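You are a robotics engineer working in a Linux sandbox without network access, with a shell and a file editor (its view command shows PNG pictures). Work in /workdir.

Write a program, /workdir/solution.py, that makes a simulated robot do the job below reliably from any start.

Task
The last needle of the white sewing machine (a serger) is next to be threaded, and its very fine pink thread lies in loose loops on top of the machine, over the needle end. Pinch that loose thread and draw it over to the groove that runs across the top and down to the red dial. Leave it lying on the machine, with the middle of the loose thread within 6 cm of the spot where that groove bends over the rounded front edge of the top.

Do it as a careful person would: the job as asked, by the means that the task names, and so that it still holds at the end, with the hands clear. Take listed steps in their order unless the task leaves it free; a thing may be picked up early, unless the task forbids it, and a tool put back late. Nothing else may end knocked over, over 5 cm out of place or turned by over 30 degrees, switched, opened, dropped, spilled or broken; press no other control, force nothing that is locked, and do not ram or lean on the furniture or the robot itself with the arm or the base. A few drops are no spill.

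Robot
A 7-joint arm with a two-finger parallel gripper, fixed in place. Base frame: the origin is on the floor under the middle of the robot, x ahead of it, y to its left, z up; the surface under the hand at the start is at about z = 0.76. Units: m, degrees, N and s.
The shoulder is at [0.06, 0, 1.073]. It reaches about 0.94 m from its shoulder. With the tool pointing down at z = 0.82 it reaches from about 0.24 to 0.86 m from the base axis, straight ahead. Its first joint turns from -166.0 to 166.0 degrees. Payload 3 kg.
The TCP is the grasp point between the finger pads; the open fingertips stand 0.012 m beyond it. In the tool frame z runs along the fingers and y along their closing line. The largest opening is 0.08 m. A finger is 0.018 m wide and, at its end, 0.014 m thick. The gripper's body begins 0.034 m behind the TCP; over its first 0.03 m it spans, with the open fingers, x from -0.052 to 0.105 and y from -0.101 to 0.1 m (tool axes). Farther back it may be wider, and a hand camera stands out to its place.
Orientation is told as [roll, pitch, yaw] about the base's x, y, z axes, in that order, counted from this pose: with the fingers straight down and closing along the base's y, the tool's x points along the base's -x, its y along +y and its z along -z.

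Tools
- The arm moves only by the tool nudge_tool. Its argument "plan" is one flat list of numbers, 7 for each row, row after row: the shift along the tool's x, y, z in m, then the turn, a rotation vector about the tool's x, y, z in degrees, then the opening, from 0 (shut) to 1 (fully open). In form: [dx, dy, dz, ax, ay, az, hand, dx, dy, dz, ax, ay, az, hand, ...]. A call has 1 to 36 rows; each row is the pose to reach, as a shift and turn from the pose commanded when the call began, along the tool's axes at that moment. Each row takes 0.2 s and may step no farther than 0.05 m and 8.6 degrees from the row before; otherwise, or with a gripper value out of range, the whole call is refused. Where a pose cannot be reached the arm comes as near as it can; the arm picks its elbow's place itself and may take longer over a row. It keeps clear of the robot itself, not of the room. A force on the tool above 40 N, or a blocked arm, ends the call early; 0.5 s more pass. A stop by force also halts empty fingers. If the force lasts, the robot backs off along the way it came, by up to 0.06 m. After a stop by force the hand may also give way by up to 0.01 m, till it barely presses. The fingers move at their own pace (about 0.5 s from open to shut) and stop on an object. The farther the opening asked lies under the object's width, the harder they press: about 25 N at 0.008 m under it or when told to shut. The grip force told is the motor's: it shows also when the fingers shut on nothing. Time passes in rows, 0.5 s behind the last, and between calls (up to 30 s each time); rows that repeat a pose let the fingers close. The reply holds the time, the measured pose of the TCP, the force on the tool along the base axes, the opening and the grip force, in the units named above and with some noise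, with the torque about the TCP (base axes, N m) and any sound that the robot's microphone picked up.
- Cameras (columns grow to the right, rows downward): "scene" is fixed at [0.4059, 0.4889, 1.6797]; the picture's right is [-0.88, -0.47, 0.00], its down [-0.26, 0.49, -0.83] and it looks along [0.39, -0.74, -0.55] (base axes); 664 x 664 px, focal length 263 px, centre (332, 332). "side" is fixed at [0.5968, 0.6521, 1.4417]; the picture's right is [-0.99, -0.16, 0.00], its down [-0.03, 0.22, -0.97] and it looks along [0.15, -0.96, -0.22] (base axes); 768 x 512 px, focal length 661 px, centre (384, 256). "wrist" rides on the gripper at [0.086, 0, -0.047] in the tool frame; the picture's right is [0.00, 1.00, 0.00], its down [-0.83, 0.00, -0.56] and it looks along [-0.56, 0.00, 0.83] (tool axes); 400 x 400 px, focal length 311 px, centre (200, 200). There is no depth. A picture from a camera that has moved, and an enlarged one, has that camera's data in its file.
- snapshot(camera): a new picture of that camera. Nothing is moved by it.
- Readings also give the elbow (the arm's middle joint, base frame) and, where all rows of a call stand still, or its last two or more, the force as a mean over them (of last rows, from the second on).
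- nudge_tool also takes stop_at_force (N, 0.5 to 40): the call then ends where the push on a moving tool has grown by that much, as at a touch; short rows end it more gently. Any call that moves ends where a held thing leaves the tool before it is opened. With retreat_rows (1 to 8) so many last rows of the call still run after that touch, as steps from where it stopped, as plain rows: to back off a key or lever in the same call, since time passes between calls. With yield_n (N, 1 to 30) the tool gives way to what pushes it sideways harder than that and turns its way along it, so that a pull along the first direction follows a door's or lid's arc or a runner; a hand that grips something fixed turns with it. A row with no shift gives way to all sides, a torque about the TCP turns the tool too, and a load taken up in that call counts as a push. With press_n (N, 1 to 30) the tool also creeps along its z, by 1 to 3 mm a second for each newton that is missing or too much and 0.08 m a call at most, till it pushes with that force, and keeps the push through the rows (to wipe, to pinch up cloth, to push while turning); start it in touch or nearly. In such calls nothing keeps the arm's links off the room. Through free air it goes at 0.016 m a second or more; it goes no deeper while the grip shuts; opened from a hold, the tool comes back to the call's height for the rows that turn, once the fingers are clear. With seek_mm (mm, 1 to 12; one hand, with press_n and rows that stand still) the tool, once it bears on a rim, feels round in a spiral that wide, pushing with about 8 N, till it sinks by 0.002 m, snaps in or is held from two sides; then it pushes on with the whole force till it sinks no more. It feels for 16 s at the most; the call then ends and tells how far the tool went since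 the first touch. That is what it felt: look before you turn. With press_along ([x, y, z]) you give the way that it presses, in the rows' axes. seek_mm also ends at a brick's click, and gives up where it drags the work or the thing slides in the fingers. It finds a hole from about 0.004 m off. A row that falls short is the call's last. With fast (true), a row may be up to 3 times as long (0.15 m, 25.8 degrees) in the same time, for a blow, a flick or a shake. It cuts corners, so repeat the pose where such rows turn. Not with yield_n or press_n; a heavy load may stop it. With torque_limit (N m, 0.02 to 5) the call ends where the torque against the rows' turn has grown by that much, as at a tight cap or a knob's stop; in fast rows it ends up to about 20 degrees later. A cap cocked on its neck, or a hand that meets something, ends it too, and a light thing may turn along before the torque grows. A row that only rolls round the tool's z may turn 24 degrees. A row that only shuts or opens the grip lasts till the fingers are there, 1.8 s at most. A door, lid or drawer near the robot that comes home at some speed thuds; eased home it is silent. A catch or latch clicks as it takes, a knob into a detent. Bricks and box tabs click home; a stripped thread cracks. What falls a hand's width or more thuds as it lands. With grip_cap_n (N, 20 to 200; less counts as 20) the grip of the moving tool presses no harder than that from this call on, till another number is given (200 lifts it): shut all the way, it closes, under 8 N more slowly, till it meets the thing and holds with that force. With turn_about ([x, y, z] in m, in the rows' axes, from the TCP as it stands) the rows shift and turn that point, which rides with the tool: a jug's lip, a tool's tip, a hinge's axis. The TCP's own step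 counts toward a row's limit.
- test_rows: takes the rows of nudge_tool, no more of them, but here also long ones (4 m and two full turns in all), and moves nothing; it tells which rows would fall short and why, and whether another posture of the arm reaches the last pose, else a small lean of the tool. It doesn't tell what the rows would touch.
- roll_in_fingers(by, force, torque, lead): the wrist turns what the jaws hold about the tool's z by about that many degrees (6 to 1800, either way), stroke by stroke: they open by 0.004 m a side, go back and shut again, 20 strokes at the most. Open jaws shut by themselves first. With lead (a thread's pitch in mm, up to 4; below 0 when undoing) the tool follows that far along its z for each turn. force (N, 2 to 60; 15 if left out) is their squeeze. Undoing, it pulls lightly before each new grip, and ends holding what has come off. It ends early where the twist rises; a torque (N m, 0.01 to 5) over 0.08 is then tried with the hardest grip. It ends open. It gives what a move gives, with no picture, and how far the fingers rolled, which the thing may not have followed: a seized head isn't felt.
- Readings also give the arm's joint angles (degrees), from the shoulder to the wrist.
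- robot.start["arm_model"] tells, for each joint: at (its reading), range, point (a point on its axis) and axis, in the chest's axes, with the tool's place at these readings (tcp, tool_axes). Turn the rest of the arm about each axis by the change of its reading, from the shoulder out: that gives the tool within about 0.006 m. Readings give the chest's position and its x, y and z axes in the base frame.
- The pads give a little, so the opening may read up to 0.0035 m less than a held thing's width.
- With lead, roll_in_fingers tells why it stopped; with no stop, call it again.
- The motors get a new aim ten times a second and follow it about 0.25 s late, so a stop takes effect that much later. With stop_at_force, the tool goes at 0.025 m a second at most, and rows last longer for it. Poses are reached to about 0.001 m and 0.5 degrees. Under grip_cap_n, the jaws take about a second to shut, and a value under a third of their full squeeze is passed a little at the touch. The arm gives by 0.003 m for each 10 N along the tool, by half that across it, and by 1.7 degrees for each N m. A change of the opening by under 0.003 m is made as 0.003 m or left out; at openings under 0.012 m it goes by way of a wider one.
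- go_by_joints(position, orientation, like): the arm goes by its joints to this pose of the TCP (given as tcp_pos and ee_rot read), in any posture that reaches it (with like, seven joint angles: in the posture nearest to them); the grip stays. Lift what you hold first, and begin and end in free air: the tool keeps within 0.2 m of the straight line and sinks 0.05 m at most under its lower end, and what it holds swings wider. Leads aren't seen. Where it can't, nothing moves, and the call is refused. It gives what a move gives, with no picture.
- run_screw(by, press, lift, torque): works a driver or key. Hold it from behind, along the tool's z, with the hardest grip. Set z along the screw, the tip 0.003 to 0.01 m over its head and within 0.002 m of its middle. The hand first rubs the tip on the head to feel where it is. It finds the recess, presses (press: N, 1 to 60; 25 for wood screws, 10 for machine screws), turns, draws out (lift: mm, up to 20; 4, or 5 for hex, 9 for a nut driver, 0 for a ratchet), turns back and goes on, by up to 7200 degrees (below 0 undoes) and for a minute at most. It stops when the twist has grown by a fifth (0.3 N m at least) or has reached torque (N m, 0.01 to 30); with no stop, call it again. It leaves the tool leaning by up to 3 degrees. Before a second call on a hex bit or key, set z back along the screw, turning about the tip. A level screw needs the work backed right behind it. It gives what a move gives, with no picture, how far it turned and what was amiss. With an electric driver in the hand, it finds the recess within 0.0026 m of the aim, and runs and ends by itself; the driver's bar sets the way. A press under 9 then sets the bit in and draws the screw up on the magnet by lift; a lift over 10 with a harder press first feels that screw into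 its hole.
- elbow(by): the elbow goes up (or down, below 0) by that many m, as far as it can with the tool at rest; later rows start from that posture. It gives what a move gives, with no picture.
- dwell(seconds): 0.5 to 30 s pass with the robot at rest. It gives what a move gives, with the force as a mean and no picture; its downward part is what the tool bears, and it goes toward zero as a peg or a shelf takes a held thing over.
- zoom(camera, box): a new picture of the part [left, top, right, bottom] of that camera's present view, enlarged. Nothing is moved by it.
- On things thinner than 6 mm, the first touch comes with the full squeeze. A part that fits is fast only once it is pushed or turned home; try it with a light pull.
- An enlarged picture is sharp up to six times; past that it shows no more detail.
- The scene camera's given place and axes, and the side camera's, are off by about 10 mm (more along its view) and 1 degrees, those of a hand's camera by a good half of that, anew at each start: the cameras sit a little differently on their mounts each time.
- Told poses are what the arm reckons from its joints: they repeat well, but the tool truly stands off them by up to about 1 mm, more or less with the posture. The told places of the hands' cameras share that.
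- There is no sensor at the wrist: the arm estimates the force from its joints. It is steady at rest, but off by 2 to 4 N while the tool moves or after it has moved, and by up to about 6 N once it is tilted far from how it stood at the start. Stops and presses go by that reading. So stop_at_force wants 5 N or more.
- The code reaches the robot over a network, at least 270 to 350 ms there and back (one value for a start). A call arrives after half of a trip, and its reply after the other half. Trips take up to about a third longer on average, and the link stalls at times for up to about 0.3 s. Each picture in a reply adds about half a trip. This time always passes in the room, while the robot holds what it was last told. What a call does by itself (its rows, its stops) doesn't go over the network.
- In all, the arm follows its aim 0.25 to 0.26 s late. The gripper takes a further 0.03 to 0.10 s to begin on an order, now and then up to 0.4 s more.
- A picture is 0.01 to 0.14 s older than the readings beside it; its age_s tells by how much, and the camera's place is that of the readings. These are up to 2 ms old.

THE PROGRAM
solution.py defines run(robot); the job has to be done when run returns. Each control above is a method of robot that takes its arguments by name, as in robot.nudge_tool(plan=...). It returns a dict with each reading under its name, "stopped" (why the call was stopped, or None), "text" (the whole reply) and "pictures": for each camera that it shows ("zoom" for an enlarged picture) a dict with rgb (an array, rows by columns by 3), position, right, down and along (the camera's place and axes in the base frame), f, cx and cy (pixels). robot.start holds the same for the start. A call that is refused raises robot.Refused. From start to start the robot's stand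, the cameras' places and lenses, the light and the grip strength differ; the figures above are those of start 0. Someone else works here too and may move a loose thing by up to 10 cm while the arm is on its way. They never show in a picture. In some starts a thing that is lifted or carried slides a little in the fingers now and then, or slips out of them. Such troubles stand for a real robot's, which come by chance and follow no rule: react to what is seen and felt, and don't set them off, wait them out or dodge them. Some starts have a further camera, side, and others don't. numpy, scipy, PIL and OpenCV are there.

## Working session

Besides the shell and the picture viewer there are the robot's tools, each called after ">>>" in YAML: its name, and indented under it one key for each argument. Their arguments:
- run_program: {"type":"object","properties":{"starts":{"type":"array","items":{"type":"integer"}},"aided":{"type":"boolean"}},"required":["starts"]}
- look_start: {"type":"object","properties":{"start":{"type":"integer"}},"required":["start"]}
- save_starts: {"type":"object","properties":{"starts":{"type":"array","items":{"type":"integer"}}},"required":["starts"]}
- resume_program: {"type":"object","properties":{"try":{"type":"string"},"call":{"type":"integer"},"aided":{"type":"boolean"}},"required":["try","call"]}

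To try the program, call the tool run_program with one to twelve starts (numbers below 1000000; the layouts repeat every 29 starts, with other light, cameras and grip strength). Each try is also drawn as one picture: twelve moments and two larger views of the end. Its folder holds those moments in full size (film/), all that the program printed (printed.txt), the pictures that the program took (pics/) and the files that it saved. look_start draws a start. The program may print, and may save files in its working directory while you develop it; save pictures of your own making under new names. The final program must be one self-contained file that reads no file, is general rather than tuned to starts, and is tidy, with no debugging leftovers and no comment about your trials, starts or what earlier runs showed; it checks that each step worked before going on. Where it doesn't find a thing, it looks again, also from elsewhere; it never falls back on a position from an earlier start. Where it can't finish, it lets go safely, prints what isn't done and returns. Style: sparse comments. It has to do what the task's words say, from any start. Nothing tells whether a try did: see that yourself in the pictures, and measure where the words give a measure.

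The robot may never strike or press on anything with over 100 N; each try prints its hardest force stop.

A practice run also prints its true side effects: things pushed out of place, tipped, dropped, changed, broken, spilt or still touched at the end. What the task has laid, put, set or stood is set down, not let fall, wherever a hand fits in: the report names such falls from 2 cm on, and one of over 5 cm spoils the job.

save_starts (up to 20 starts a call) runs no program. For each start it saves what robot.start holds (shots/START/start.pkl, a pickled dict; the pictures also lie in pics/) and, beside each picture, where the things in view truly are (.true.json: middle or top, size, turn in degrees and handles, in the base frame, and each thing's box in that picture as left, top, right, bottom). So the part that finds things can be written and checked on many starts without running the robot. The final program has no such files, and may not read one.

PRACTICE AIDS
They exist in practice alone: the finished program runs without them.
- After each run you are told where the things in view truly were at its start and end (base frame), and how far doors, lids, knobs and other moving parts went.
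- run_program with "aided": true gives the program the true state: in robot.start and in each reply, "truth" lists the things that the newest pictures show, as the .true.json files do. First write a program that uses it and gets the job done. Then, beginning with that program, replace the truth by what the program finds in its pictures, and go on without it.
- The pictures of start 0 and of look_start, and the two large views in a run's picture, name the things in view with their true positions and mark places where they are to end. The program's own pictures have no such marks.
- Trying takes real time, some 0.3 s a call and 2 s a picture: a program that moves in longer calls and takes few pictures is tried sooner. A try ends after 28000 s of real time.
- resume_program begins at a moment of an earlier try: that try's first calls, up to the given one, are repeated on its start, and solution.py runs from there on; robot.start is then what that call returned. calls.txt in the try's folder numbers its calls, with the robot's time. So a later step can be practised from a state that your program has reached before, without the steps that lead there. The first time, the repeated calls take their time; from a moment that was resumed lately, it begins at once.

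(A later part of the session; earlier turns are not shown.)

View /workdir/pics/a.png

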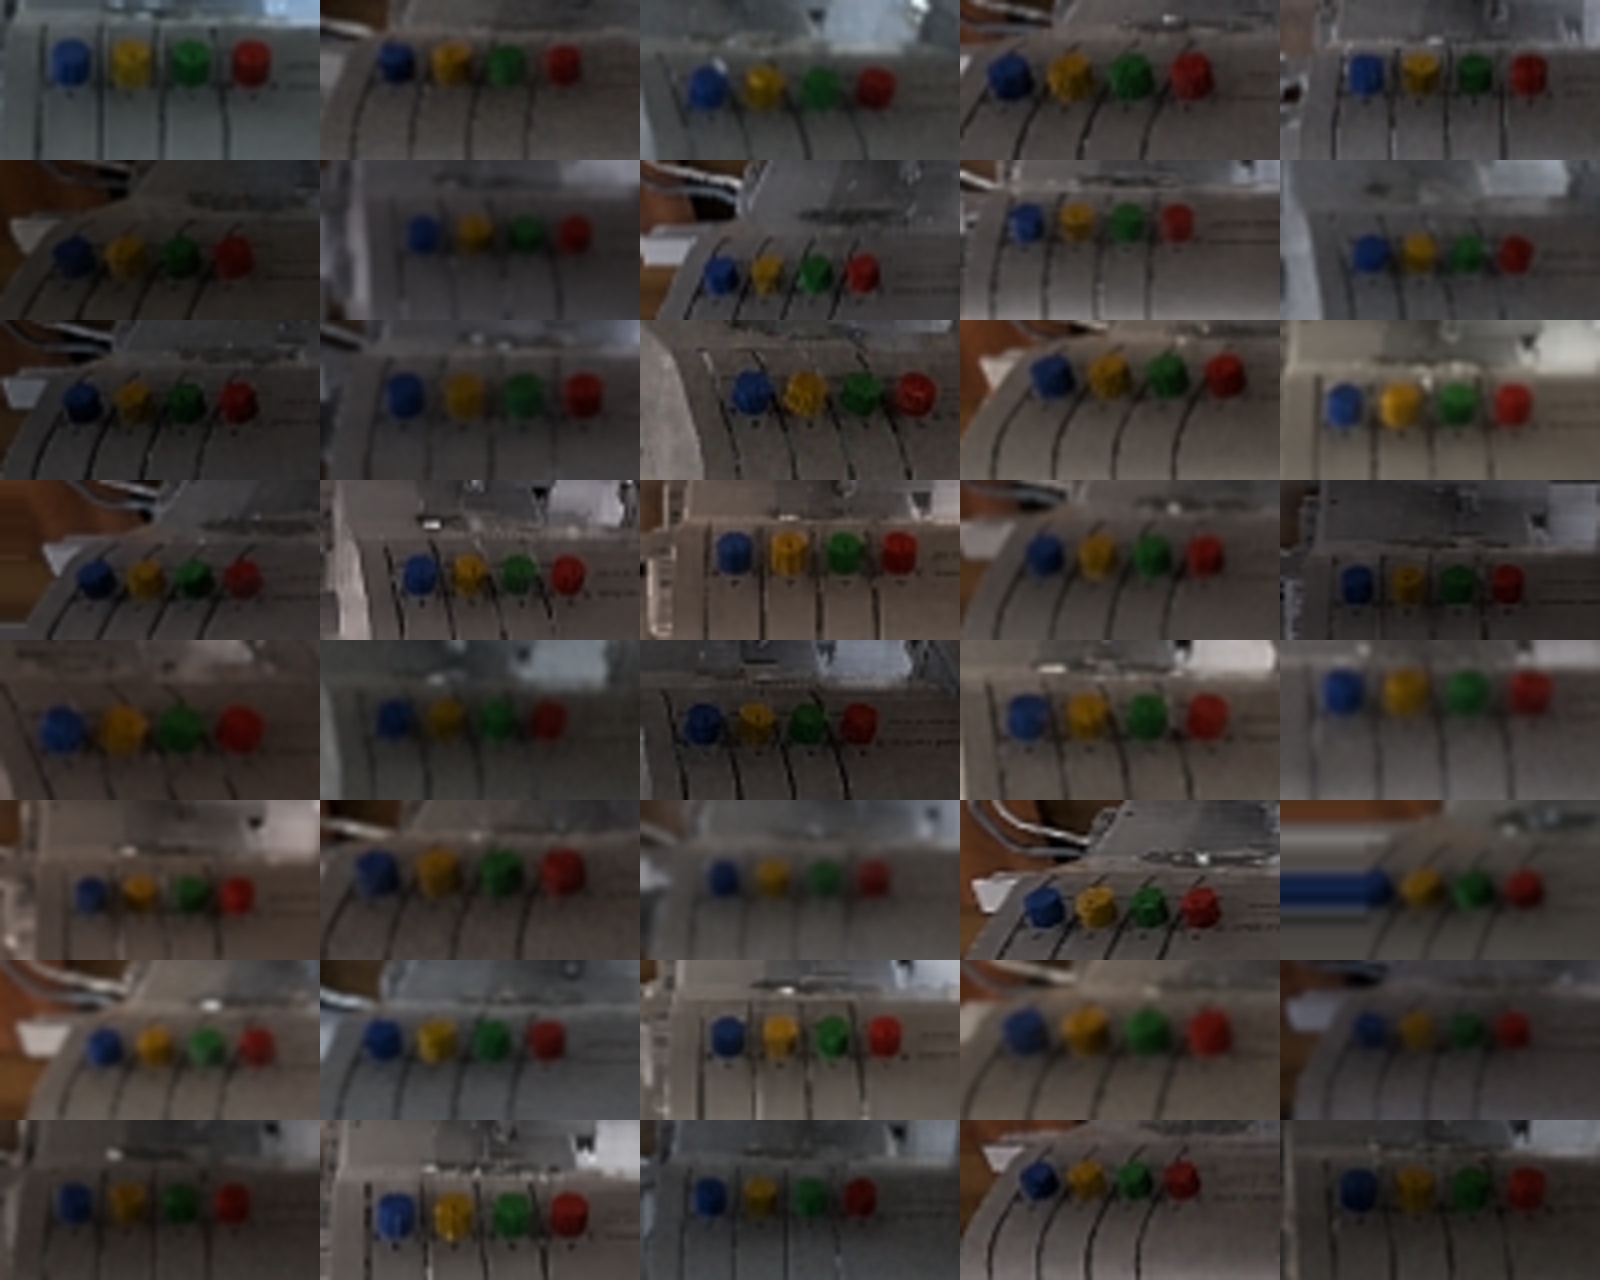

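```bash
cd /workdir && ls && cat lib.py && cat rect.py && cat e9.py && cat e10.py && ls runs | tail -50
```

```text
e1.py
e10.py
e2.py
e3.py
e4.py
e5.py
e6.py
e7.py
e8.py
e9.py
lib.py
log.txt
mont.py
pics
rect.py
runs
shots
solution.py
st.py
start0
tab.py
import numpy as np, cv2, pickle
from scipy.spatial.transform import Rotation as Rot
LOG = open("log.txt", "w")
R0 = np.diag([-1.0, 1.0, -1.0])
def rot(rpy): return Rot.from_euler('xyz', rpy, degrees=True).as_matrix() @ R0
class Arm:
    def __init__(s, robot):
        s.r = robot; s.last = robot.start
        s.p = np.array(s.last['tcp_pos'], float); s.R = rot(s.last['ee_rot']); s.g = 1.0
    def rows(s, p, R, g, step=0.04, turn=7, n=None):
        d = s.R.T @ (np.array(p) - s.p); w = Rot.from_matrix(s.R.T @ R).as_rotvec(degrees=True)
        n = n or max(1, int(np.ceil(max(np.linalg.norm(d) / step, np.linalg.norm(w) / turn))))
        return [float(v) for k in range(1, n + 1) for v in (*(d * k / n), *(w * k / n), g)]
    def go(s, p, R=None, g=None, step=0.04, hold=0, **kw):
        R = s.R if R is None else R; g = s.g if g is None else g
        plan = s.rows(p, R, g, step); plan += plan[-7:] * hold
        s.last = s.r.nudge_tool(plan=plan, **kw); s.g = g
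        if s.last['stopped']:
            s.p = np.array(s.last['tcp_pos'], float); s.R = R
        else:
            s.p = np.array(p, float); s.R = R
        L = s.last; print(*('go', np.round(p, 4), L['t'], L['tcp_pos'], L['ee_rot'], 'F', L['force'], 'op', L['opening'], L['grasp_force'], (L["stopped"] or "")[:50]), file=LOG, flush=True)
        return s.last
def proj(c, P):
    d = np.asarray(P) - c['position']
    z = d @ c['along']
    return np.stack([c['cx'] + c['f'] * (d @ c['right']) / z, c['cy'] + c['f'] * (d @ c['down']) / z], -1)
def thing(rep, name):
    return [t for t in rep['truth'] if t['name'] == name][0]
import numpy as np, cv2, pickle, sys
from lib import *
def rectify(c, x0, x1, y0, y1, z, res=0.00025, grid=True):
    xs=np.arange(x0,x1,res); ys=np.arange(y0,y1,res)
    P=np.stack([*np.meshgrid(xs,ys,indexing='ij'),np.full((len(xs),len(ys)),z)],-1)
    uv=(proj(c,P)-0.5).astype(np.float32)
    im=cv2.remap(c['rgb'],uv[...,0],uv[...,1],cv2.INTER_CUBIC)
    if grid:
        for x in np.arange(np.ceil(x0/.02)*.02,x1,.02):
            r=int((x-x0)/res); cv2.line(im,(0,r),(12,r),(255,255,0)); cv2.putText(im,f'{x:.2f}',(14,r+4),0,.4,(255,255,0))
        for y in np.arange(np.ceil(y0/.02)*.02,y1,.02):
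            r=int((y-y0)/res); cv2.line(im,(r,0),(r,12),(255,255,0)); cv2.putText(im,f'{y:.2f}',(r-14,24),0,.4,(255,255,0))
    return im
if __name__=='__main__':
    o=pickle.load(open('runs/004_start0/out.pkl','rb'))
    ims=[rectify(o[k]['pictures']['zoom'],0.74,0.90,-0.14,0.12,1.075) for k in (1,6)]
    cv2.imwrite('pics/a.png',np.vstack(ims)[...,::-1])
def run(robot):
    a = Arm(robot); a.g = 0.3
    robot.zoom(camera='wrist', box=[0, 0, 400, 400])
    p0 = a.p.copy(); low = np.array([p0[0], p0[1], 1.0945])
    def state(n):
        r = a.go(p0, g=0.3, step=0.01, hold=2); t = thing(r, 'pink thread')
        print(n, t['centre'], t['top_z'], end=' | ')
        return t['top_z'] < 1.09
    def wipe(d):
        a.go(low, step=0.01); a.go(low - [0, 0, 0.015], step=0.002, stop_at_force=5)
        r = a.go(a.p + d, step=0.003, press_n=4); a.p = np.array(r['tcp_pos'])
    state('start')
    for name in ORDER:
        if name == 'reclose':
            a.go(p0, g=0, hold=2); a.go(p0, g=0.3, hold=1)
        if name == 'shake':
            robot.nudge_tool(plan=[0, 0, -0.012, 0, 0, 0, 0.3, 0, 0, 0.012, 0, 0, 0, 0.3] * 4 + [0, 0, 0, 0, 0, 0, 0.3])
        if name == 'wipex': wipe(a.R @ [0.015, 0, 0])
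        if name == 'wipe-x': wipe(a.R @ [-0.015, 0, 0])
        if name == 'spread':
            a.go(low, g=0.15, step=0.01); a.go(low - [0, 0, 0.015], step=0.002, stop_at_force=5)
            r = a.go(a.p, g=0.5, hold=1, press_n=4); a.p = np.array(r['tcp_pos'])
        if state(name): break
    a.go(p0 + [-0.03, 0, 0.03])
    for o in (0.003, 0.002, 0.0015, 0.0012, 0.001, 0.0005):
        a.go(a.p, g=0.2); r = a.go(a.p, g=o / 0.08, hold=1); print(o, r['opening'], r['grasp_force'], end='; ')
ORDER = ['shake', 'spread', 'wipex', 'wipe-x', 'reclose']
# name: pitch, press, final g
VAR = {'flat': (0, 5, 0), 'p20': (20, 5, 0), 'nopress': (0, 0, 0), 'gentle': (0, 5, 0.0205), 'p8': (8, 5, 0)}
REC = ['shake', 'wipe', 'pin', 'twist', 'regrip']
def run(robot):
    import json
    a = Arm(robot)
    s = np.array(thing(robot.start, 'serger')['centre']) - [0.846, -0.102, 1.005]
    k0 = int(abs(robot.start['tcp_pos'][1]) * 1e4)
    R = rot([0, 0, -90])
    a.go(s + [0.77, 0.05, 1.16], R, 1)
    robot.zoom(camera='wrist', box=[0, 0, 400, 400])
    res = []; nrec = k0
    def sync():
        a.p = np.array(a.last['tcp_pos'])
    def touch(p):
        a.go(p + [0, 0, 0.007], step=0.02)
        a.go(p + [0, 0, -0.006], step=0.002, stop_at_force=5)
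    for k in range(12):
        name = list(VAR)[(k0 + k) % len(VAR)]; pitch, press, g = VAR[name]
        Rp = Rot.from_euler('x', pitch, degrees=True).as_matrix() @ R
        p = s + [0.811, 0.04 - 0.015 * (k % 2), 1.087]
        a.go(p + [0, 0, 0.012], Rp, g=1, step=0.02)
        touch(p)
        rec = dict(v=name, k=k, stops=[])
        if press: r = a.go(a.p, g=g, hold=2, press_n=press, grip_cap_n=20)
        else: r = a.go(a.p, g=g, hold=2, grip_cap_n=20)
        if r['stopped']: rec['stops'].append(('close', r['stopped'][:90]))
        sync(); p = a.p.copy(); rec.update(op=r['opening'], gf=r['grasp_force'])
        r = a.go(p + [-0.003, -0.015, 0.024], step=0.006)
        if r['stopped']: rec['stops'].append(('lift', r['stopped'][:90]))
        th = thing(r, 'pink thread'); rec['lift'] = (round(th['centre'][2] - 1.075, 3), round(th['top_z'] - 1.075, 3))
        r = a.go(p + [0, 0.003, 0.007], R, step=0.004)
        if r['stopped']: rec['stops'].append(('lower', r['stopped'][:90]))
        a.go(a.p, g=0.3, hold=1)
        up = p + [-0.003, 0, 0.028]
        def stuck():
            return thing(a.go(up, R, g=0.3, step=0.01, hold=2), 'pink thread')['top_z'] > 1.092
        rec['stuck'] = stuck(); rec['rec'] = []; st = rec['stuck']
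        res.append(rec)
        while st and len(rec['rec']) < 8:
            m = REC[nrec % len(REC)]; nrec += 1
            if m == 'shake':
                robot.nudge_tool(plan=[0, 0.012, -0.006, 0, 0, 0, 0.3, 0, -0.012, 0.01, 0, 0, 0, 0.3] * 3 + [0, 0, 0, 0, 0, 0, 0.3])
            if m == 'wipe':
                touch(p); a.go(a.p + [0, -0.012, 0], step=0.004, press_n=5); sync(); a.go(a.p + [0, 0.02, 0], step=0.004, press_n=5); sync()
            if m == 'pin':
                a.go(up, g=0.05); touch(p); a.go(a.p, g=0.5, hold=1, press_n=8); sync()
            if m == 'twist':
                touch(p); a.go(a.p, rot([0, 0, -55]), press_n=5); sync()
            if m == 'regrip':
                a.go(up - [0, 0, 0.015], g=0, hold=2); a.go(a.p, g=0.3, hold=1)
            if a.last['stopped'] and 'limit' in a.last['stopped']: rec['stops'].append((m, a.last['stopped'][:90]))
            st = stuck(); rec['rec'].append((m, not st))
        c = thing(a.last, 'pink thread')['centre'] - s; rec['c'] = list(np.round(c, 3))
        json.dump(res, open('res.json', 'w'))
        if st or abs(c[0] - 0.812) > 0.025 or c[2] < 1.072: break
    a.go(a.p + [-0.2, 0, 0.1]); a.go(a.p + [-0.15, 0.1, 0], rot([0, 0, -120]))
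    robot.zoom(camera='wrist', box=[0, 0, 40, 40])
002_start1
004_start0
005_start0
006_start0
007_start0
008_start0
009_start0
009_start1
009_start2
009_start21
009_start24
009_start6
010_start24
011_start1
011_start10
011_start11
011_start12
011_start24
011_start3
011_start4
011_start5
011_start6
011_start7
011_start8
011_start9
012_start6
013_start11
014_start24
015_start13
015_start14
015_start15
015_start16
015_start17
015_start18
015_start19
015_start20
015_start22
015_start23
```

View /workdir/start0/pics/000_wrist.png

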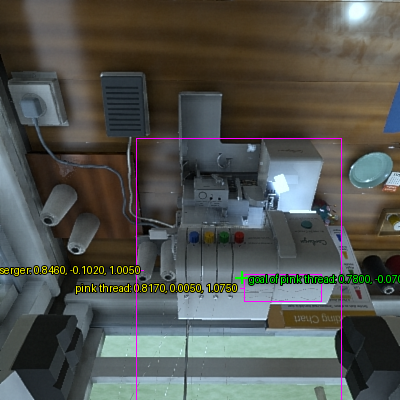

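```bash
cd /workdir && cat e8.py; python3 - <<'E'
import pickle,numpy as np,cv2
ims=[]
for s in (0,1,2,6,21,24):
    o=pickle.load(open(f'runs/009_start{s}/out.pkl','rb'))
    if s==0: print({k:(list(v['pictures']) if 'pictures' in v else None) for k,v in o.items()})
    ims.append(np.hstack([list(o[k]['pictures'].values())[0]['rgb'] for k in ('far1','far2','top','top0')]))
cv2.imwrite('pics/a.png',np.vstack(ims[:3])[...,::-1])
cv2.imwrite('pics/b.png',np.vstack(ims[3:])[...,::-1])
E
```

```text
VAR = {'A': (4, None, [0]), 'B': (8, 20, [0]), 'C': (6, 20, list(np.arange(0.076, 0.011, -0.004)) + [0.008, 0.004, 0]), 'D': (8, 20, [0.0008])}
def run(robot):
    a = Arm(robot)
    s = np.array(thing(robot.start, 'serger')['centre']) - [0.846, -0.102, 1.005]
    k0 = int(abs(robot.start['tcp_pos'][1]) * 1e4)
    R = rot([0, 0, -90])
    a.go(s + [0.77, 0.05, 1.16], R, 1)
    robot.zoom(camera='wrist', box=[0, 0, 400, 400])
    res = []
    for k, y in enumerate((0.05, 0.015, -0.02)):
        name = list(VAR)[(k0 + k) % len(VAR)]; press, cap, ops = VAR[name]
        p = s + [0.812, y, 1.087]
        a.go(p + [0, 0, 0.01], g=1, step=0.02)
        a.go(p + [0, 0, -0.01], step=0.002, stop_at_force=5)
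        plan = []
        for o in [0.08] * 3 + ops + ops[-1:] * 2: plan += [0, 0, 0, 0, 0, 0, float(o / 0.08)]
        t0 = a.last['t']
        r = robot.nudge_tool(plan=plan, press_n=press, grip_cap_n=cap or 200); a.g = ops[-1] / 0.08
        a.p = np.array(r['tcp_pos']); p = a.p.copy()
        r2 = a.go(p + [-0.005, -0.015, 0.024], step=0.006)
        th = thing(r2, 'pink thread')
        a.go(p + [0, -0.003, 0.008], step=0.004)
        a.go(a.p, g=0.3, hold=1)
        r3 = a.go(a.p + [-0.005, 0, 0.022], step=0.01, hold=2)
        t3 = thing(r3, 'pink thread')
        res.append(f"{name} op{r['opening']*1000:.1f} g{r['grasp_force']:.0f} t{r['t']-t0:.1f} lift{(th['centre'][2]-1.075)*1000:.0f}/{(th['top_z']-1.075)*1000:.0f} after{(t3['top_z']-1.075)*1000:.0f}")
        if t3['top_z'] > 1.09: break
    print('RES', ' | '.join(res))
{'far1': ['zoom'], 'far2': ['zoom'], 'top': ['wrist'], 'top0': ['zoom'], 'top1': ['zoom'], 'hover': ['zoom'], 'shut': ['zoom'], 'lift': ['zoom'], 'carry': ['zoom'], 'low': ['zoom'], 'end': ['wrist'], 'end0': ['zoom'], 'end1': ['zoom']}
```

View /workdir/pics/a.png

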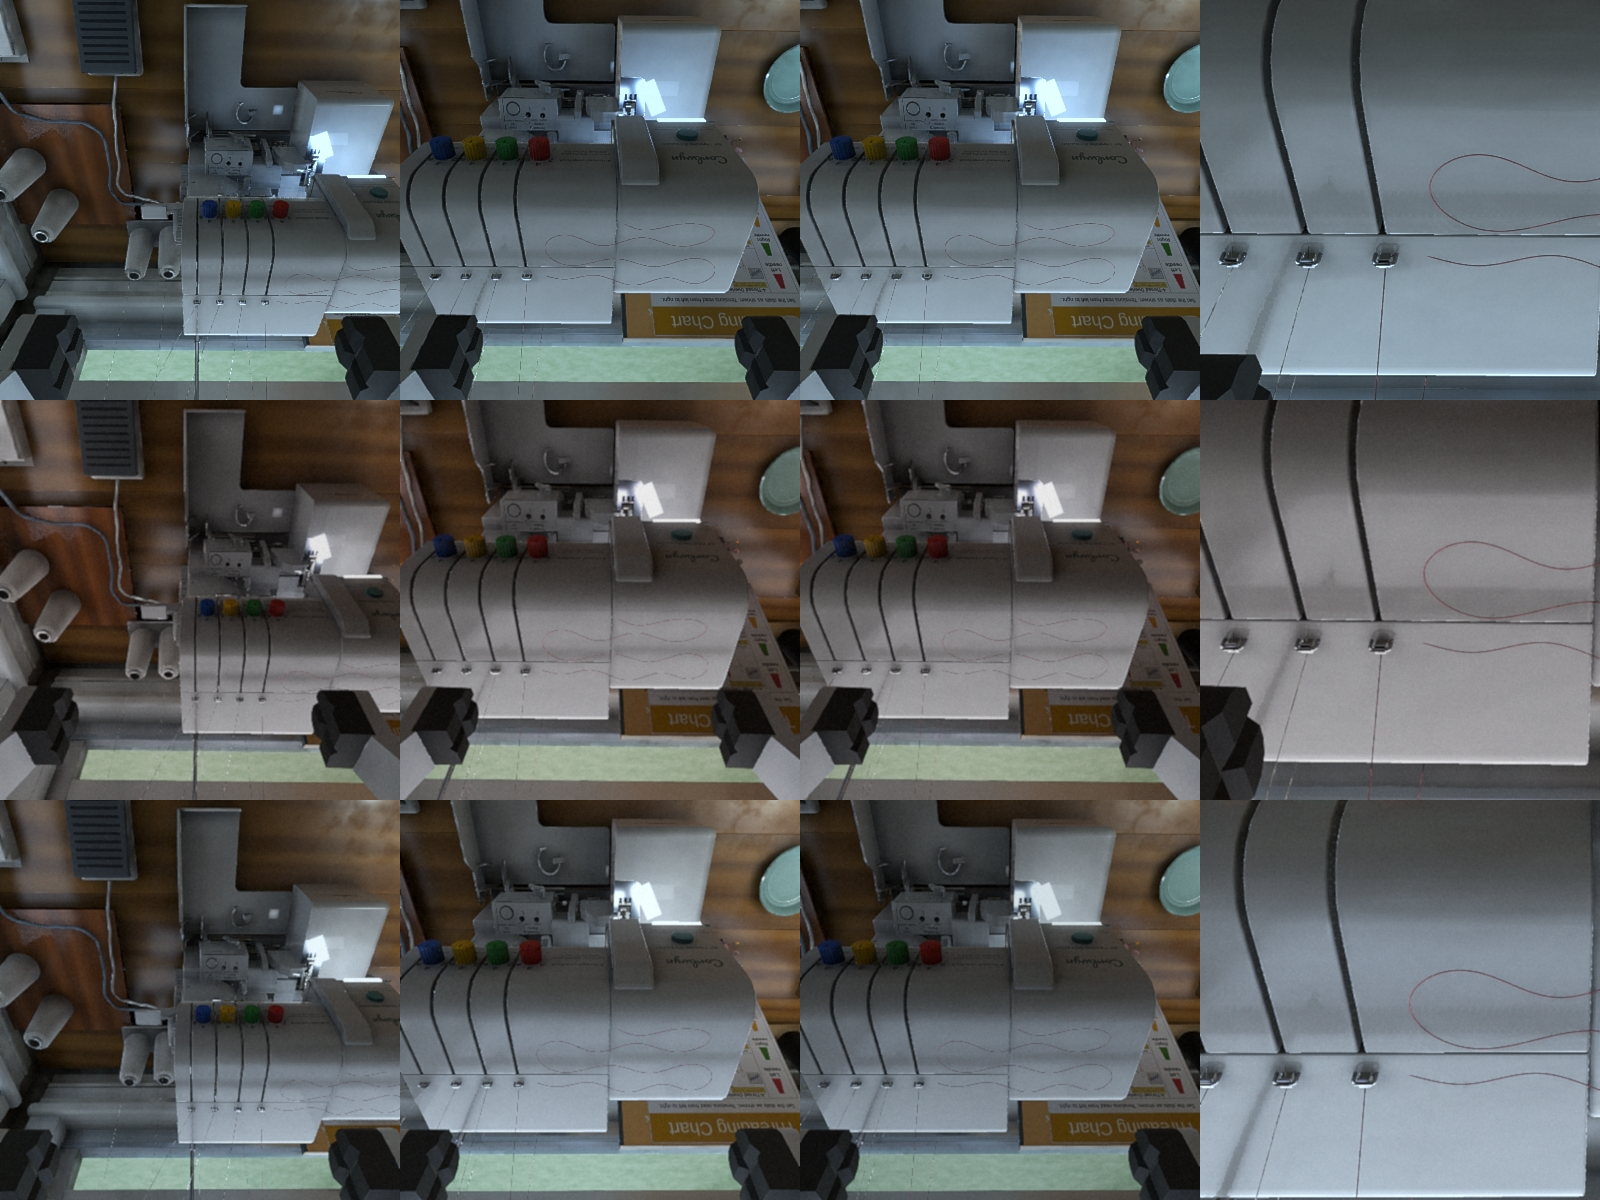

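```bash
cd /workdir && python3 - <<'E'
import pickle,numpy as np,cv2
ims=[]
for s in (0,6,24):
    o=pickle.load(open(f'runs/009_start{s}/out.pkl','rb'))
    ims.append(np.hstack([list(o[k]['pictures'].values())[0]['rgb'] for k in ('hover','lift','carry','end')]))
    print([ (k, round(list(o[k]['pictures'].values())[0]['f'])) for k in o])
cv2.imwrite('pics/a.png',np.vstack(ims)[...,::-1])
E
grep -l far1 e*.py; cat $(grep -l far1 e*.py)
```

```text
[('far1', 311), ('far2', 311), ('top', 311), ('top0', 776), ('top1', 776), ('hover', 311), ('shut', 621), ('lift', 621), ('carry', 621), ('low', 621), ('end', 311), ('end0', 776), ('end1', 776)]
[('far1', 311), ('far2', 311), ('top', 311), ('top0', 776), ('top1', 776), ('hover', 311), ('shut', 621), ('lift', 621), ('carry', 621), ('low', 621), ('end', 311), ('end0', 776), ('end1', 776)]
[('far1', 311), ('far2', 311), ('top', 311), ('top0', 776), ('top1', 776), ('hover', 311), ('shut', 621), ('lift', 621), ('carry', 621), ('low', 621), ('end', 311), ('end0', 776), ('end1', 776)]
e6.py
def run(robot):
    a = Arm(robot)
    s = np.array(thing(robot.start, 'serger')['centre']) - [0.846, -0.102, 1.005]
    out = {}
    def snap(name, box=(0, 0, 400, 400), cam='wrist'):
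        r = robot.zoom(camera=cam, box=list(box)); out[name] = r
        print('  ', name, [(np.round(t['centre'] - s, 3), t['top_z']) for t in r['truth'] if t['name'] == 'pink thread'])
    def tiles(name):
        c = out['far2']['pictures']['zoom']
        r = robot.snapshot(camera='wrist'); out[name] = r; c = r['pictures']['wrist']
        for k, y in enumerate((-0.075, 0.04)):
            u, v = proj(c, s + [0.81, y, 1.075])
            snap(f'{name}{k}', (int(u - 80), int(v - 80), int(u + 80), int(v + 80)))
    a.go(s + [0.62, -0.16, 1.26])
    snap('far1')
    view = s + [0.715, -0.02, 1.215]
    a.go(view, hold=1)
    snap('far2')
    tiles('top')
    R = rot([0, 0, -90])
    p = s + [0.812, 0.035, 1.087]
    a.go(p + [-0.03, 0, 0.06], R, 1)
    a.go(p + [0, 0, 0.015], step=0.02)
    snap('hover')
    a.go(p + [0, 0, -0.01], step=0.002, stop_at_force=5)
    a.go(a.p, g=0, hold=4, press_n=4)
    a.p = np.array(a.last['tcp_pos']); z = a.p[2] - s[2]
    snap('shut', (100, 200, 300, 400))
    a.go(s + [0.808, 0.0, z + 0.028], step=0.006)
    snap('lift', (100, 200, 300, 400))
    a.go(s + [0.805, -0.065, z + 0.028], rot([0, 0, -45]), step=0.006)
    snap('carry', (100, 200, 300, 400))
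    a.go(s + [0.798, -0.09, z + 0.008], rot([0, 0, -35]), step=0.004)
    snap('low', (100, 200, 300, 400))
    a.go(a.p, g=0.3, hold=2)
    a.go(a.p + [-0.01, 0, 0.05], step=0.01)
    a.go(view, rot([0, 0, 0]), 1, hold=1)
    tiles('end')
    pickle.dump(out, open('out.pkl', 'wb'))
```

View /workdir/pics/a.png

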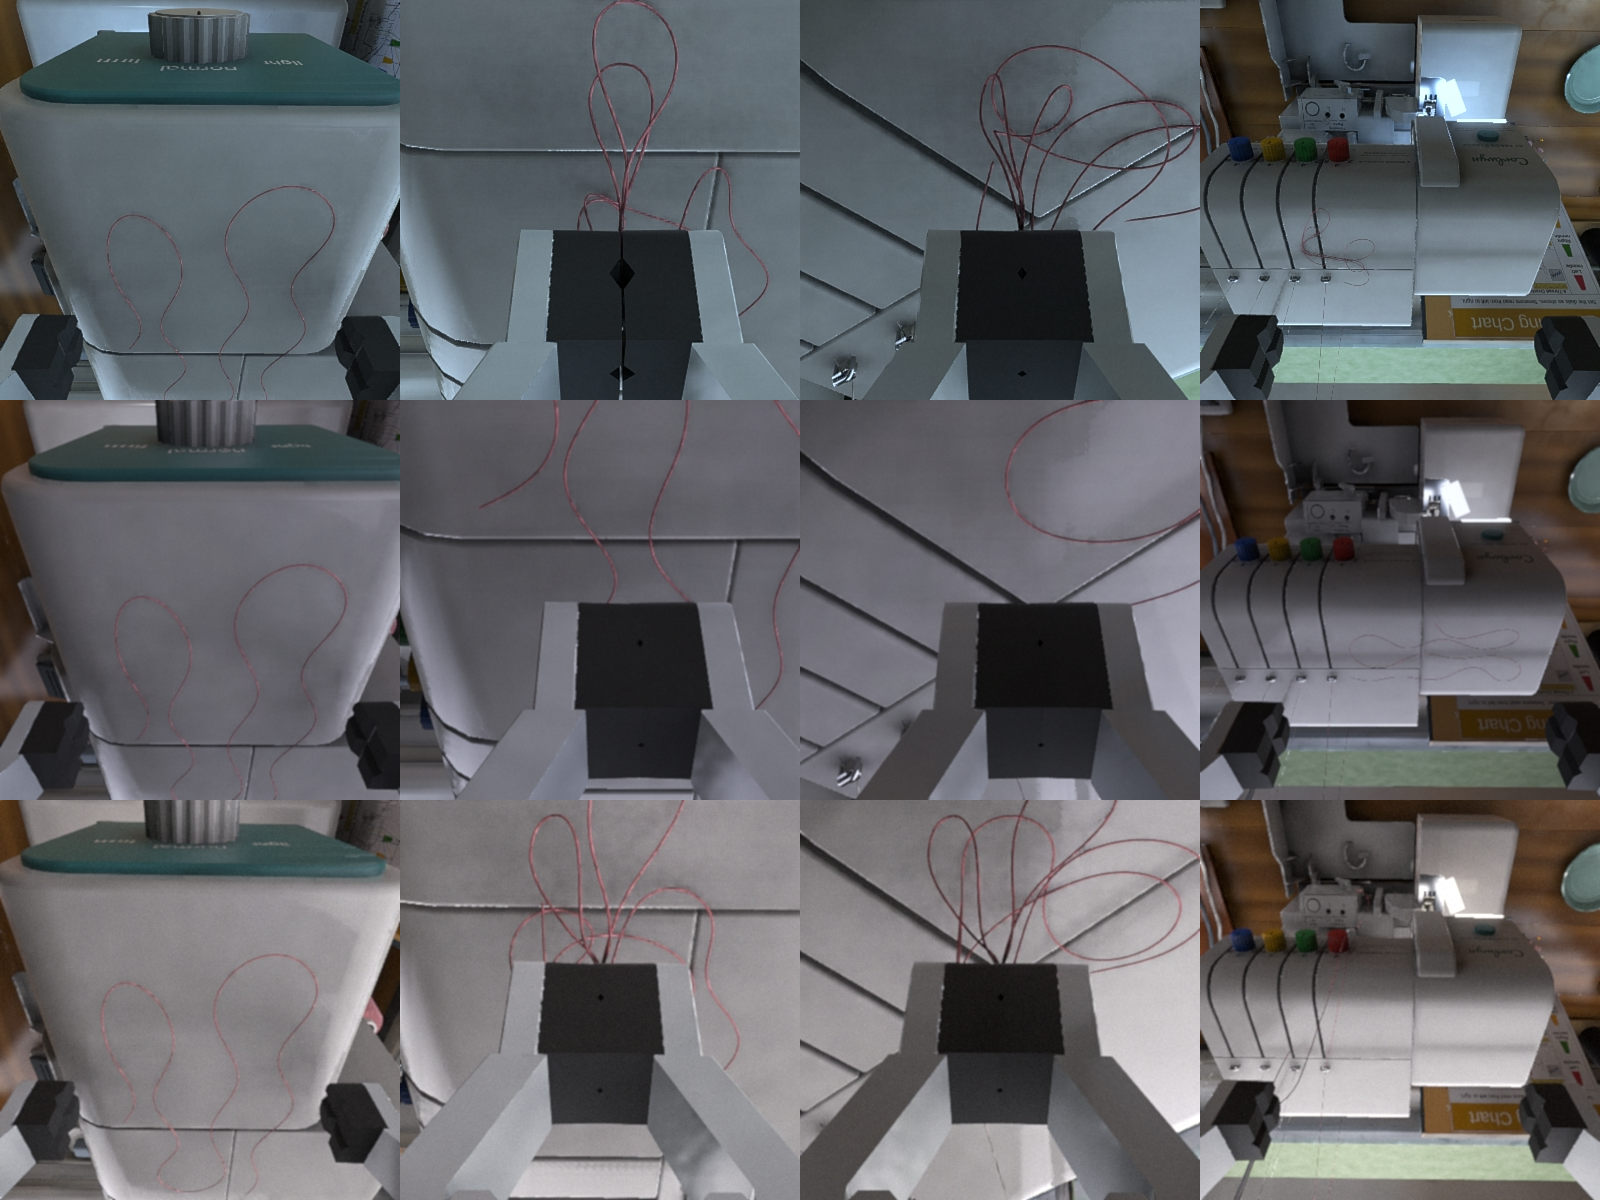

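```bash
cd /workdir && cat > vis.py <<'E'
import cv2
import numpy as np
from scipy.spatial.transform import Rotation

DIAL_PITCH = 0.0265
DIAL_HUES = (223, 42, 125, 0)   # blue, yellow, green, red


def project(cam, points):
    d = np.asarray(points, float) - cam['position']
    depth = np.maximum(d @ cam['along'], 1e-6)
    return np.stack([cam['cx'] + cam['f'] * (d @ cam['right']) / depth,
                     cam['cy'] + cam['f'] * (d @ cam['down']) / depth], -1)


def ray(cam, pixel):
    return (np.asarray(cam['along']) + np.asarray(cam['right']) * (pixel[0] - cam['cx']) / cam['f']
            + np.asarray(cam['down']) * (pixel[1] - cam['cy']) / cam['f'])


def colour_blobs(hsv, hue):
    near = np.abs((hsv[..., 0] - hue + 180) % 360 - 180) < (13 if 20 < hue < 70 else 28)
    mask = (near & (hsv[..., 1] > 0.5) & (hsv[..., 2] > 0.04)).astype(np.uint8)
    mask = cv2.morphologyEx(mask, cv2.MORPH_OPEN, np.ones((3, 3), np.uint8))
    _, _, stats, centres = cv2.connectedComponentsWithStats(mask)
    return [(c + 0.5, np.sqrt(s[4])) for s, c in zip(stats[1:], centres[1:])
            if s[4] >= 12 and s[4] > 0.45 * s[2] * s[3] and 0.5 < s[2] / s[3] < 2]


def find_dials(cam):
    """Pixels of the row of blue, yellow, green and red dials, or None."""
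    hsv = cv2.cvtColor(cv2.GaussianBlur(cam['rgb'].astype(np.float32) / 255, (0, 0), 0.7), cv2.COLOR_RGB2HSV)
    blobs = [colour_blobs(hsv, hue) for hue in DIAL_HUES]
    best, best_error = None, 0.25
    for green in blobs[2]:
        for red in blobs[3]:
            step = red[0] - green[0]
            pitch = np.linalg.norm(step)
            row = [min(blobs[k], key=lambda b: np.linalg.norm(b[0] - green[0] - (k - 2) * step), default=None)
                   for k in (0, 1)] + [green, red]
            if any(b is None or not 0.35 * pitch < b[1] < 0.9 * pitch for b in row):
                continue
            pixels = np.array([b[0] for b in row])
            error = np.linalg.norm(np.diff(pixels, 2, axis=0), axis=1).max() / pitch
            if error < best_error:
                best, best_error = pixels, error
    return best


def dial_row(cam):
    pixels = find_dials(cam)
    if pixels is None:
        return None
    rays = np.array([ray(cam, p) for p in pixels])
    level = rays / -rays[:, 2:]
    step, first = np.polyfit(np.arange(4), level, 1)
    drop = DIAL_PITCH / np.linalg.norm(step)
    return cam['position'] + drop * (first + 3 * step), step / np.linalg.norm(step)
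E
cat > t1.py <<'E'
import pickle,json,numpy as np
from vis import *
np.set_printoptions(precision=4,suppress=True)
for s in range(40):
    o=pickle.load(open(f'shots/{s}/start.pkl','rb'))
    tr=json.load(open(f'shots/{s}/pics/000_scene.true.json'))
    tr=tr if isinstance(tr,list) else tr['things']
    c=[t for t in tr if t['name']=='serger'][0]['centre']
    out=[]
    for k,cam in o['pictures'].items():
        r=dial_row(cam)
        out.append((k,None) if r is None else (k,np.round((r[0]-c-[-0.105,0.03,0.021])*1000).tolist(),round(np.degrees(np.arctan2(-r[1][0],r[1][1])),1)))
    print(s,out)
for s in (0,1,2,6,21,24):
    o=pickle.load(open(f'runs/009_start{s}/out.pkl','rb'))
    c=[t for t in o['far1']['truth'] if t['name']=='serger'][0]['centre']
    out=[]
    for k in ('far1','far2','top','end'):
        r=dial_row(list(o[k]['pictures'].values())[0])
        out.append((k,None) if r is None else (k,np.round((r[0]-c-[-0.105,0.03,0.021])*1000).tolist(),round(np.degrees(np.arctan2(-r[1][0],r[1][1])),1)))
    print(s,out)
E
python3 t1.py | sed 's/np.float64//g'
```

```text
0 [('scene', None), ('wrist', [-3.0, 1.0, -6.0], (-0.2)), ('side', None)]
1 [('scene', None), ('wrist', [-1.0, -1.0, -9.0], (-0.8)), ('side', None)]
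2 [('scene', None), ('wrist', [4.0, -4.0, 3.0], (0.3)), ('side', None)]
3 [('scene', None), ('wrist', [-3.0, -6.0, 3.0], (0.5)), ('side', None)]
4 [('scene', None), ('wrist', [3.0, 4.0, -6.0], (-0.1)), ('side', [-2.0, -6.0, -10.0], (-1.9))]
5 [('scene', None), ('wrist', [17.0, -9.0, -3.0], (-0.3)), ('side', None)]
6 [('scene', None), ('wrist', [4.0, 13.0, -6.0], (-0.0)), ('side', None)]
7 [('scene', None), ('wrist', [12.0, -2.0, 15.0], (1.0)), ('side', [7.0, -2.0, -4.0], (-0.2))]
8 [('scene', None), ('wrist', [-8.0, -8.0, -4.0], (0.4)), ('side', None)]
9 [('scene', None), ('wrist', [4.0, 1.0, 9.0], (-0.5)), ('side', None)]
10 [('scene', None), ('wrist', [9.0, -4.0, -6.0], (-1.3)), ('side', None)]
11 [('scene', None), ('wrist', [-1.0, 7.0, 1.0], (-0.2)), ('side', None)]
12 [('scene', None), ('wrist', [-10.0, 12.0, 7.0], (-1.0)), ('side', None)]
13 [('scene', None), ('wrist', [0.0, 3.0, -16.0], (0.5)), ('side', None)]
14 [('scene', None), ('wrist', [-2.0, -6.0, 9.0], (-0.2)), ('side', None)]
15 [('scene', None), ('wrist', [9.0, 5.0, 6.0], (1.0)), ('side', None)]
16 [('scene', None), ('wrist', None), ('side', None)]
17 [('scene', None), ('wrist', [-5.0, 8.0, 2.0], (-0.0)), ('side', None)]
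18 [('scene', None), ('wrist', [8.0, -1.0, -9.0], (0.2)), ('side', None)]
19 [('scene', None), ('wrist', [6.0, -3.0, 14.0], (0.8)), ('side', None)]
20 [('scene', None), ('wrist', [7.0, -2.0, 1.0], (0.6)), ('side', None)]
21 [('scene', None), ('wrist', [16.0, 1.0, -15.0], (-0.6)), ('side', [-11.0, 2.0, 23.0], (0.6))]
22 [('scene', None), ('wrist', [6.0, -7.0, -3.0], (0.4)), ('side', None)]
23 [('scene', None), ('wrist', [5.0, 1.0, -6.0], (-0.1)), ('side', None)]
24 [('scene', None), ('wrist', [-5.0, 0.0, -11.0], (-0.1)), ('side', [-0.0, -7.0, 4.0], (0.2))]
25 [('scene', None), ('wrist', None), ('side', None)]
26 [('scene', None), ('wrist', [7.0, -8.0, -12.0], (-0.0)), ('side', None)]
27 [('scene', None), ('wrist', None), ('side', [-13.0, 11.0, 9.0], (-0.4))]
28 [('scene', None), ('wrist', [14.0, 1.0, 7.0], (0.1)), ('side', None)]
29 [('scene', None), ('wrist', [15.0, -2.0, -5.0], (0.3)), ('side', None)]
30 [('scene', None), ('wrist', None), ('side', None)]
31 [('scene', None), ('wrist', [3.0, -7.0, -1.0], (-0.3)), ('side', None)]
32 [('scene', None), ('wrist', [-1.0, 4.0, 0.0], (-0.1)), ('side', None)]
33 [('scene', None), ('wrist', [-2.0, -0.0, -0.0], (-1.0)), ('side', None)]
34 [('scene', None), ('wrist', [7.0, -3.0, -12.0], (-1.2)), ('side', None)]
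35 [('scene', None), ('wrist', [7.0, -2.0, -2.0], (-0.3)), ('side', None)]
36 [('scene', None), ('wrist', [9.0, 2.0, 2.0], (0.3)), ('side', None)]
37 [('scene', None), ('wrist', [-6.0, -7.0, 7.0], (-0.3)), ('side', None)]
38 [('scene', None), ('wrist', [-6.0, -5.0, -7.0], (0.5)), ('side', None)]
39 [('scene', None), ('wrist', [-4.0, 2.0, -2.0], (1.1)), ('side', None)]
0 [('far1', [-3.0, 2.0, -0.0], (-0.3)), ('far2', None), ('top', None), ('end', None)]
1 [('far1', [2.0, -1.0, -8.0], (-0.6)), ('far2', None), ('top', None), ('end', None)]
2 [('far1', [-1.0, -4.0, 8.0], (-0.3)), ('far2', None), ('top', None), ('end', None)]
6 [('far1', [-3.0, 8.0, 2.0], (0.1)), ('far2', [-3.0, 6.0, 0.0], (-0.4)), ('top', [-3.0, 6.0, -0.0], (-0.2)), ('end', [-3.0, 7.0, 0.0], (-0.5))]
21 [('far1', [7.0, 1.0, -6.0], (-0.4)), ('far2', [4.0, 3.0, -3.0], (-0.8)), ('top', [4.0, 3.0, -3.0], (-0.7)), ('end', [4.0, 3.0, -4.0], (-0.8))]
24 [('far1', [-5.0, 0.0, -8.0], (-0.9)), ('far2', None), ('top', None), ('end', None)]
```

```bash
cd /workdir && python3 - <<'E'
import pickle,json,numpy as np
from vis import *
ims=[]
def add(cam,c):
    u,v=project(cam,np.array(c)+[-0.105,0.03-0.04,0.021])
    d=np.linalg.norm(np.array(c)-cam['position']); h=int(0.07*cam['f']/d)
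    hsv = cv2.cvtColor(cv2.GaussianBlur(cam['rgb'].astype(np.float32) / 255, (0, 0), 0.7), cv2.COLOR_RGB2HSV)
    m=np.zeros_like(cam['rgb'])
    for hue,col in zip(DIAL_HUES,[(0,0,255),(255,255,0),(0,255,0),(255,0,0)]):
        near = np.abs((hsv[..., 0] - hue + 180) % 360 - 180) < (13 if 20 < hue < 70 else 28)
        m[near & (hsv[..., 1] > 0.5) & (hsv[..., 2] > 0.04)]=col
    f=lambda im: cv2.resize(cv2.getRectSubPix(im,(2*h,h),(u,v)),(400,200),interpolation=cv2.INTER_NEAREST)
    ims.append(np.vstack([f(np.clip(cam['rgb']*2.0,0,255).astype(np.uint8)),f(m)]))
for s in (16,25,27,30):
    o=pickle.load(open(f'shots/{s}/start.pkl','rb'))
    tr=json.load(open(f'shots/{s}/pics/000_scene.true.json'))
    tr=tr if isinstance(tr,list) else tr['things']
    c=[t for t in tr if t['name']=='serger'][0]['centre']
    add(o['pictures']['wrist'],c)
for s in (0,1,2,24):
    o=pickle.load(open(f'runs/009_start{s}/out.pkl','rb'))
    c=[t for t in o['far1']['truth'] if t['name']=='serger'][0]['centre']
    add(o['far2']['pictures']['zoom'],c)
cv2.imwrite('pics/a.png',np.vstack([np.hstack(ims[:4]),np.hstack(ims[4:])])[...,::-1])
E
```

```text
(no output)
```

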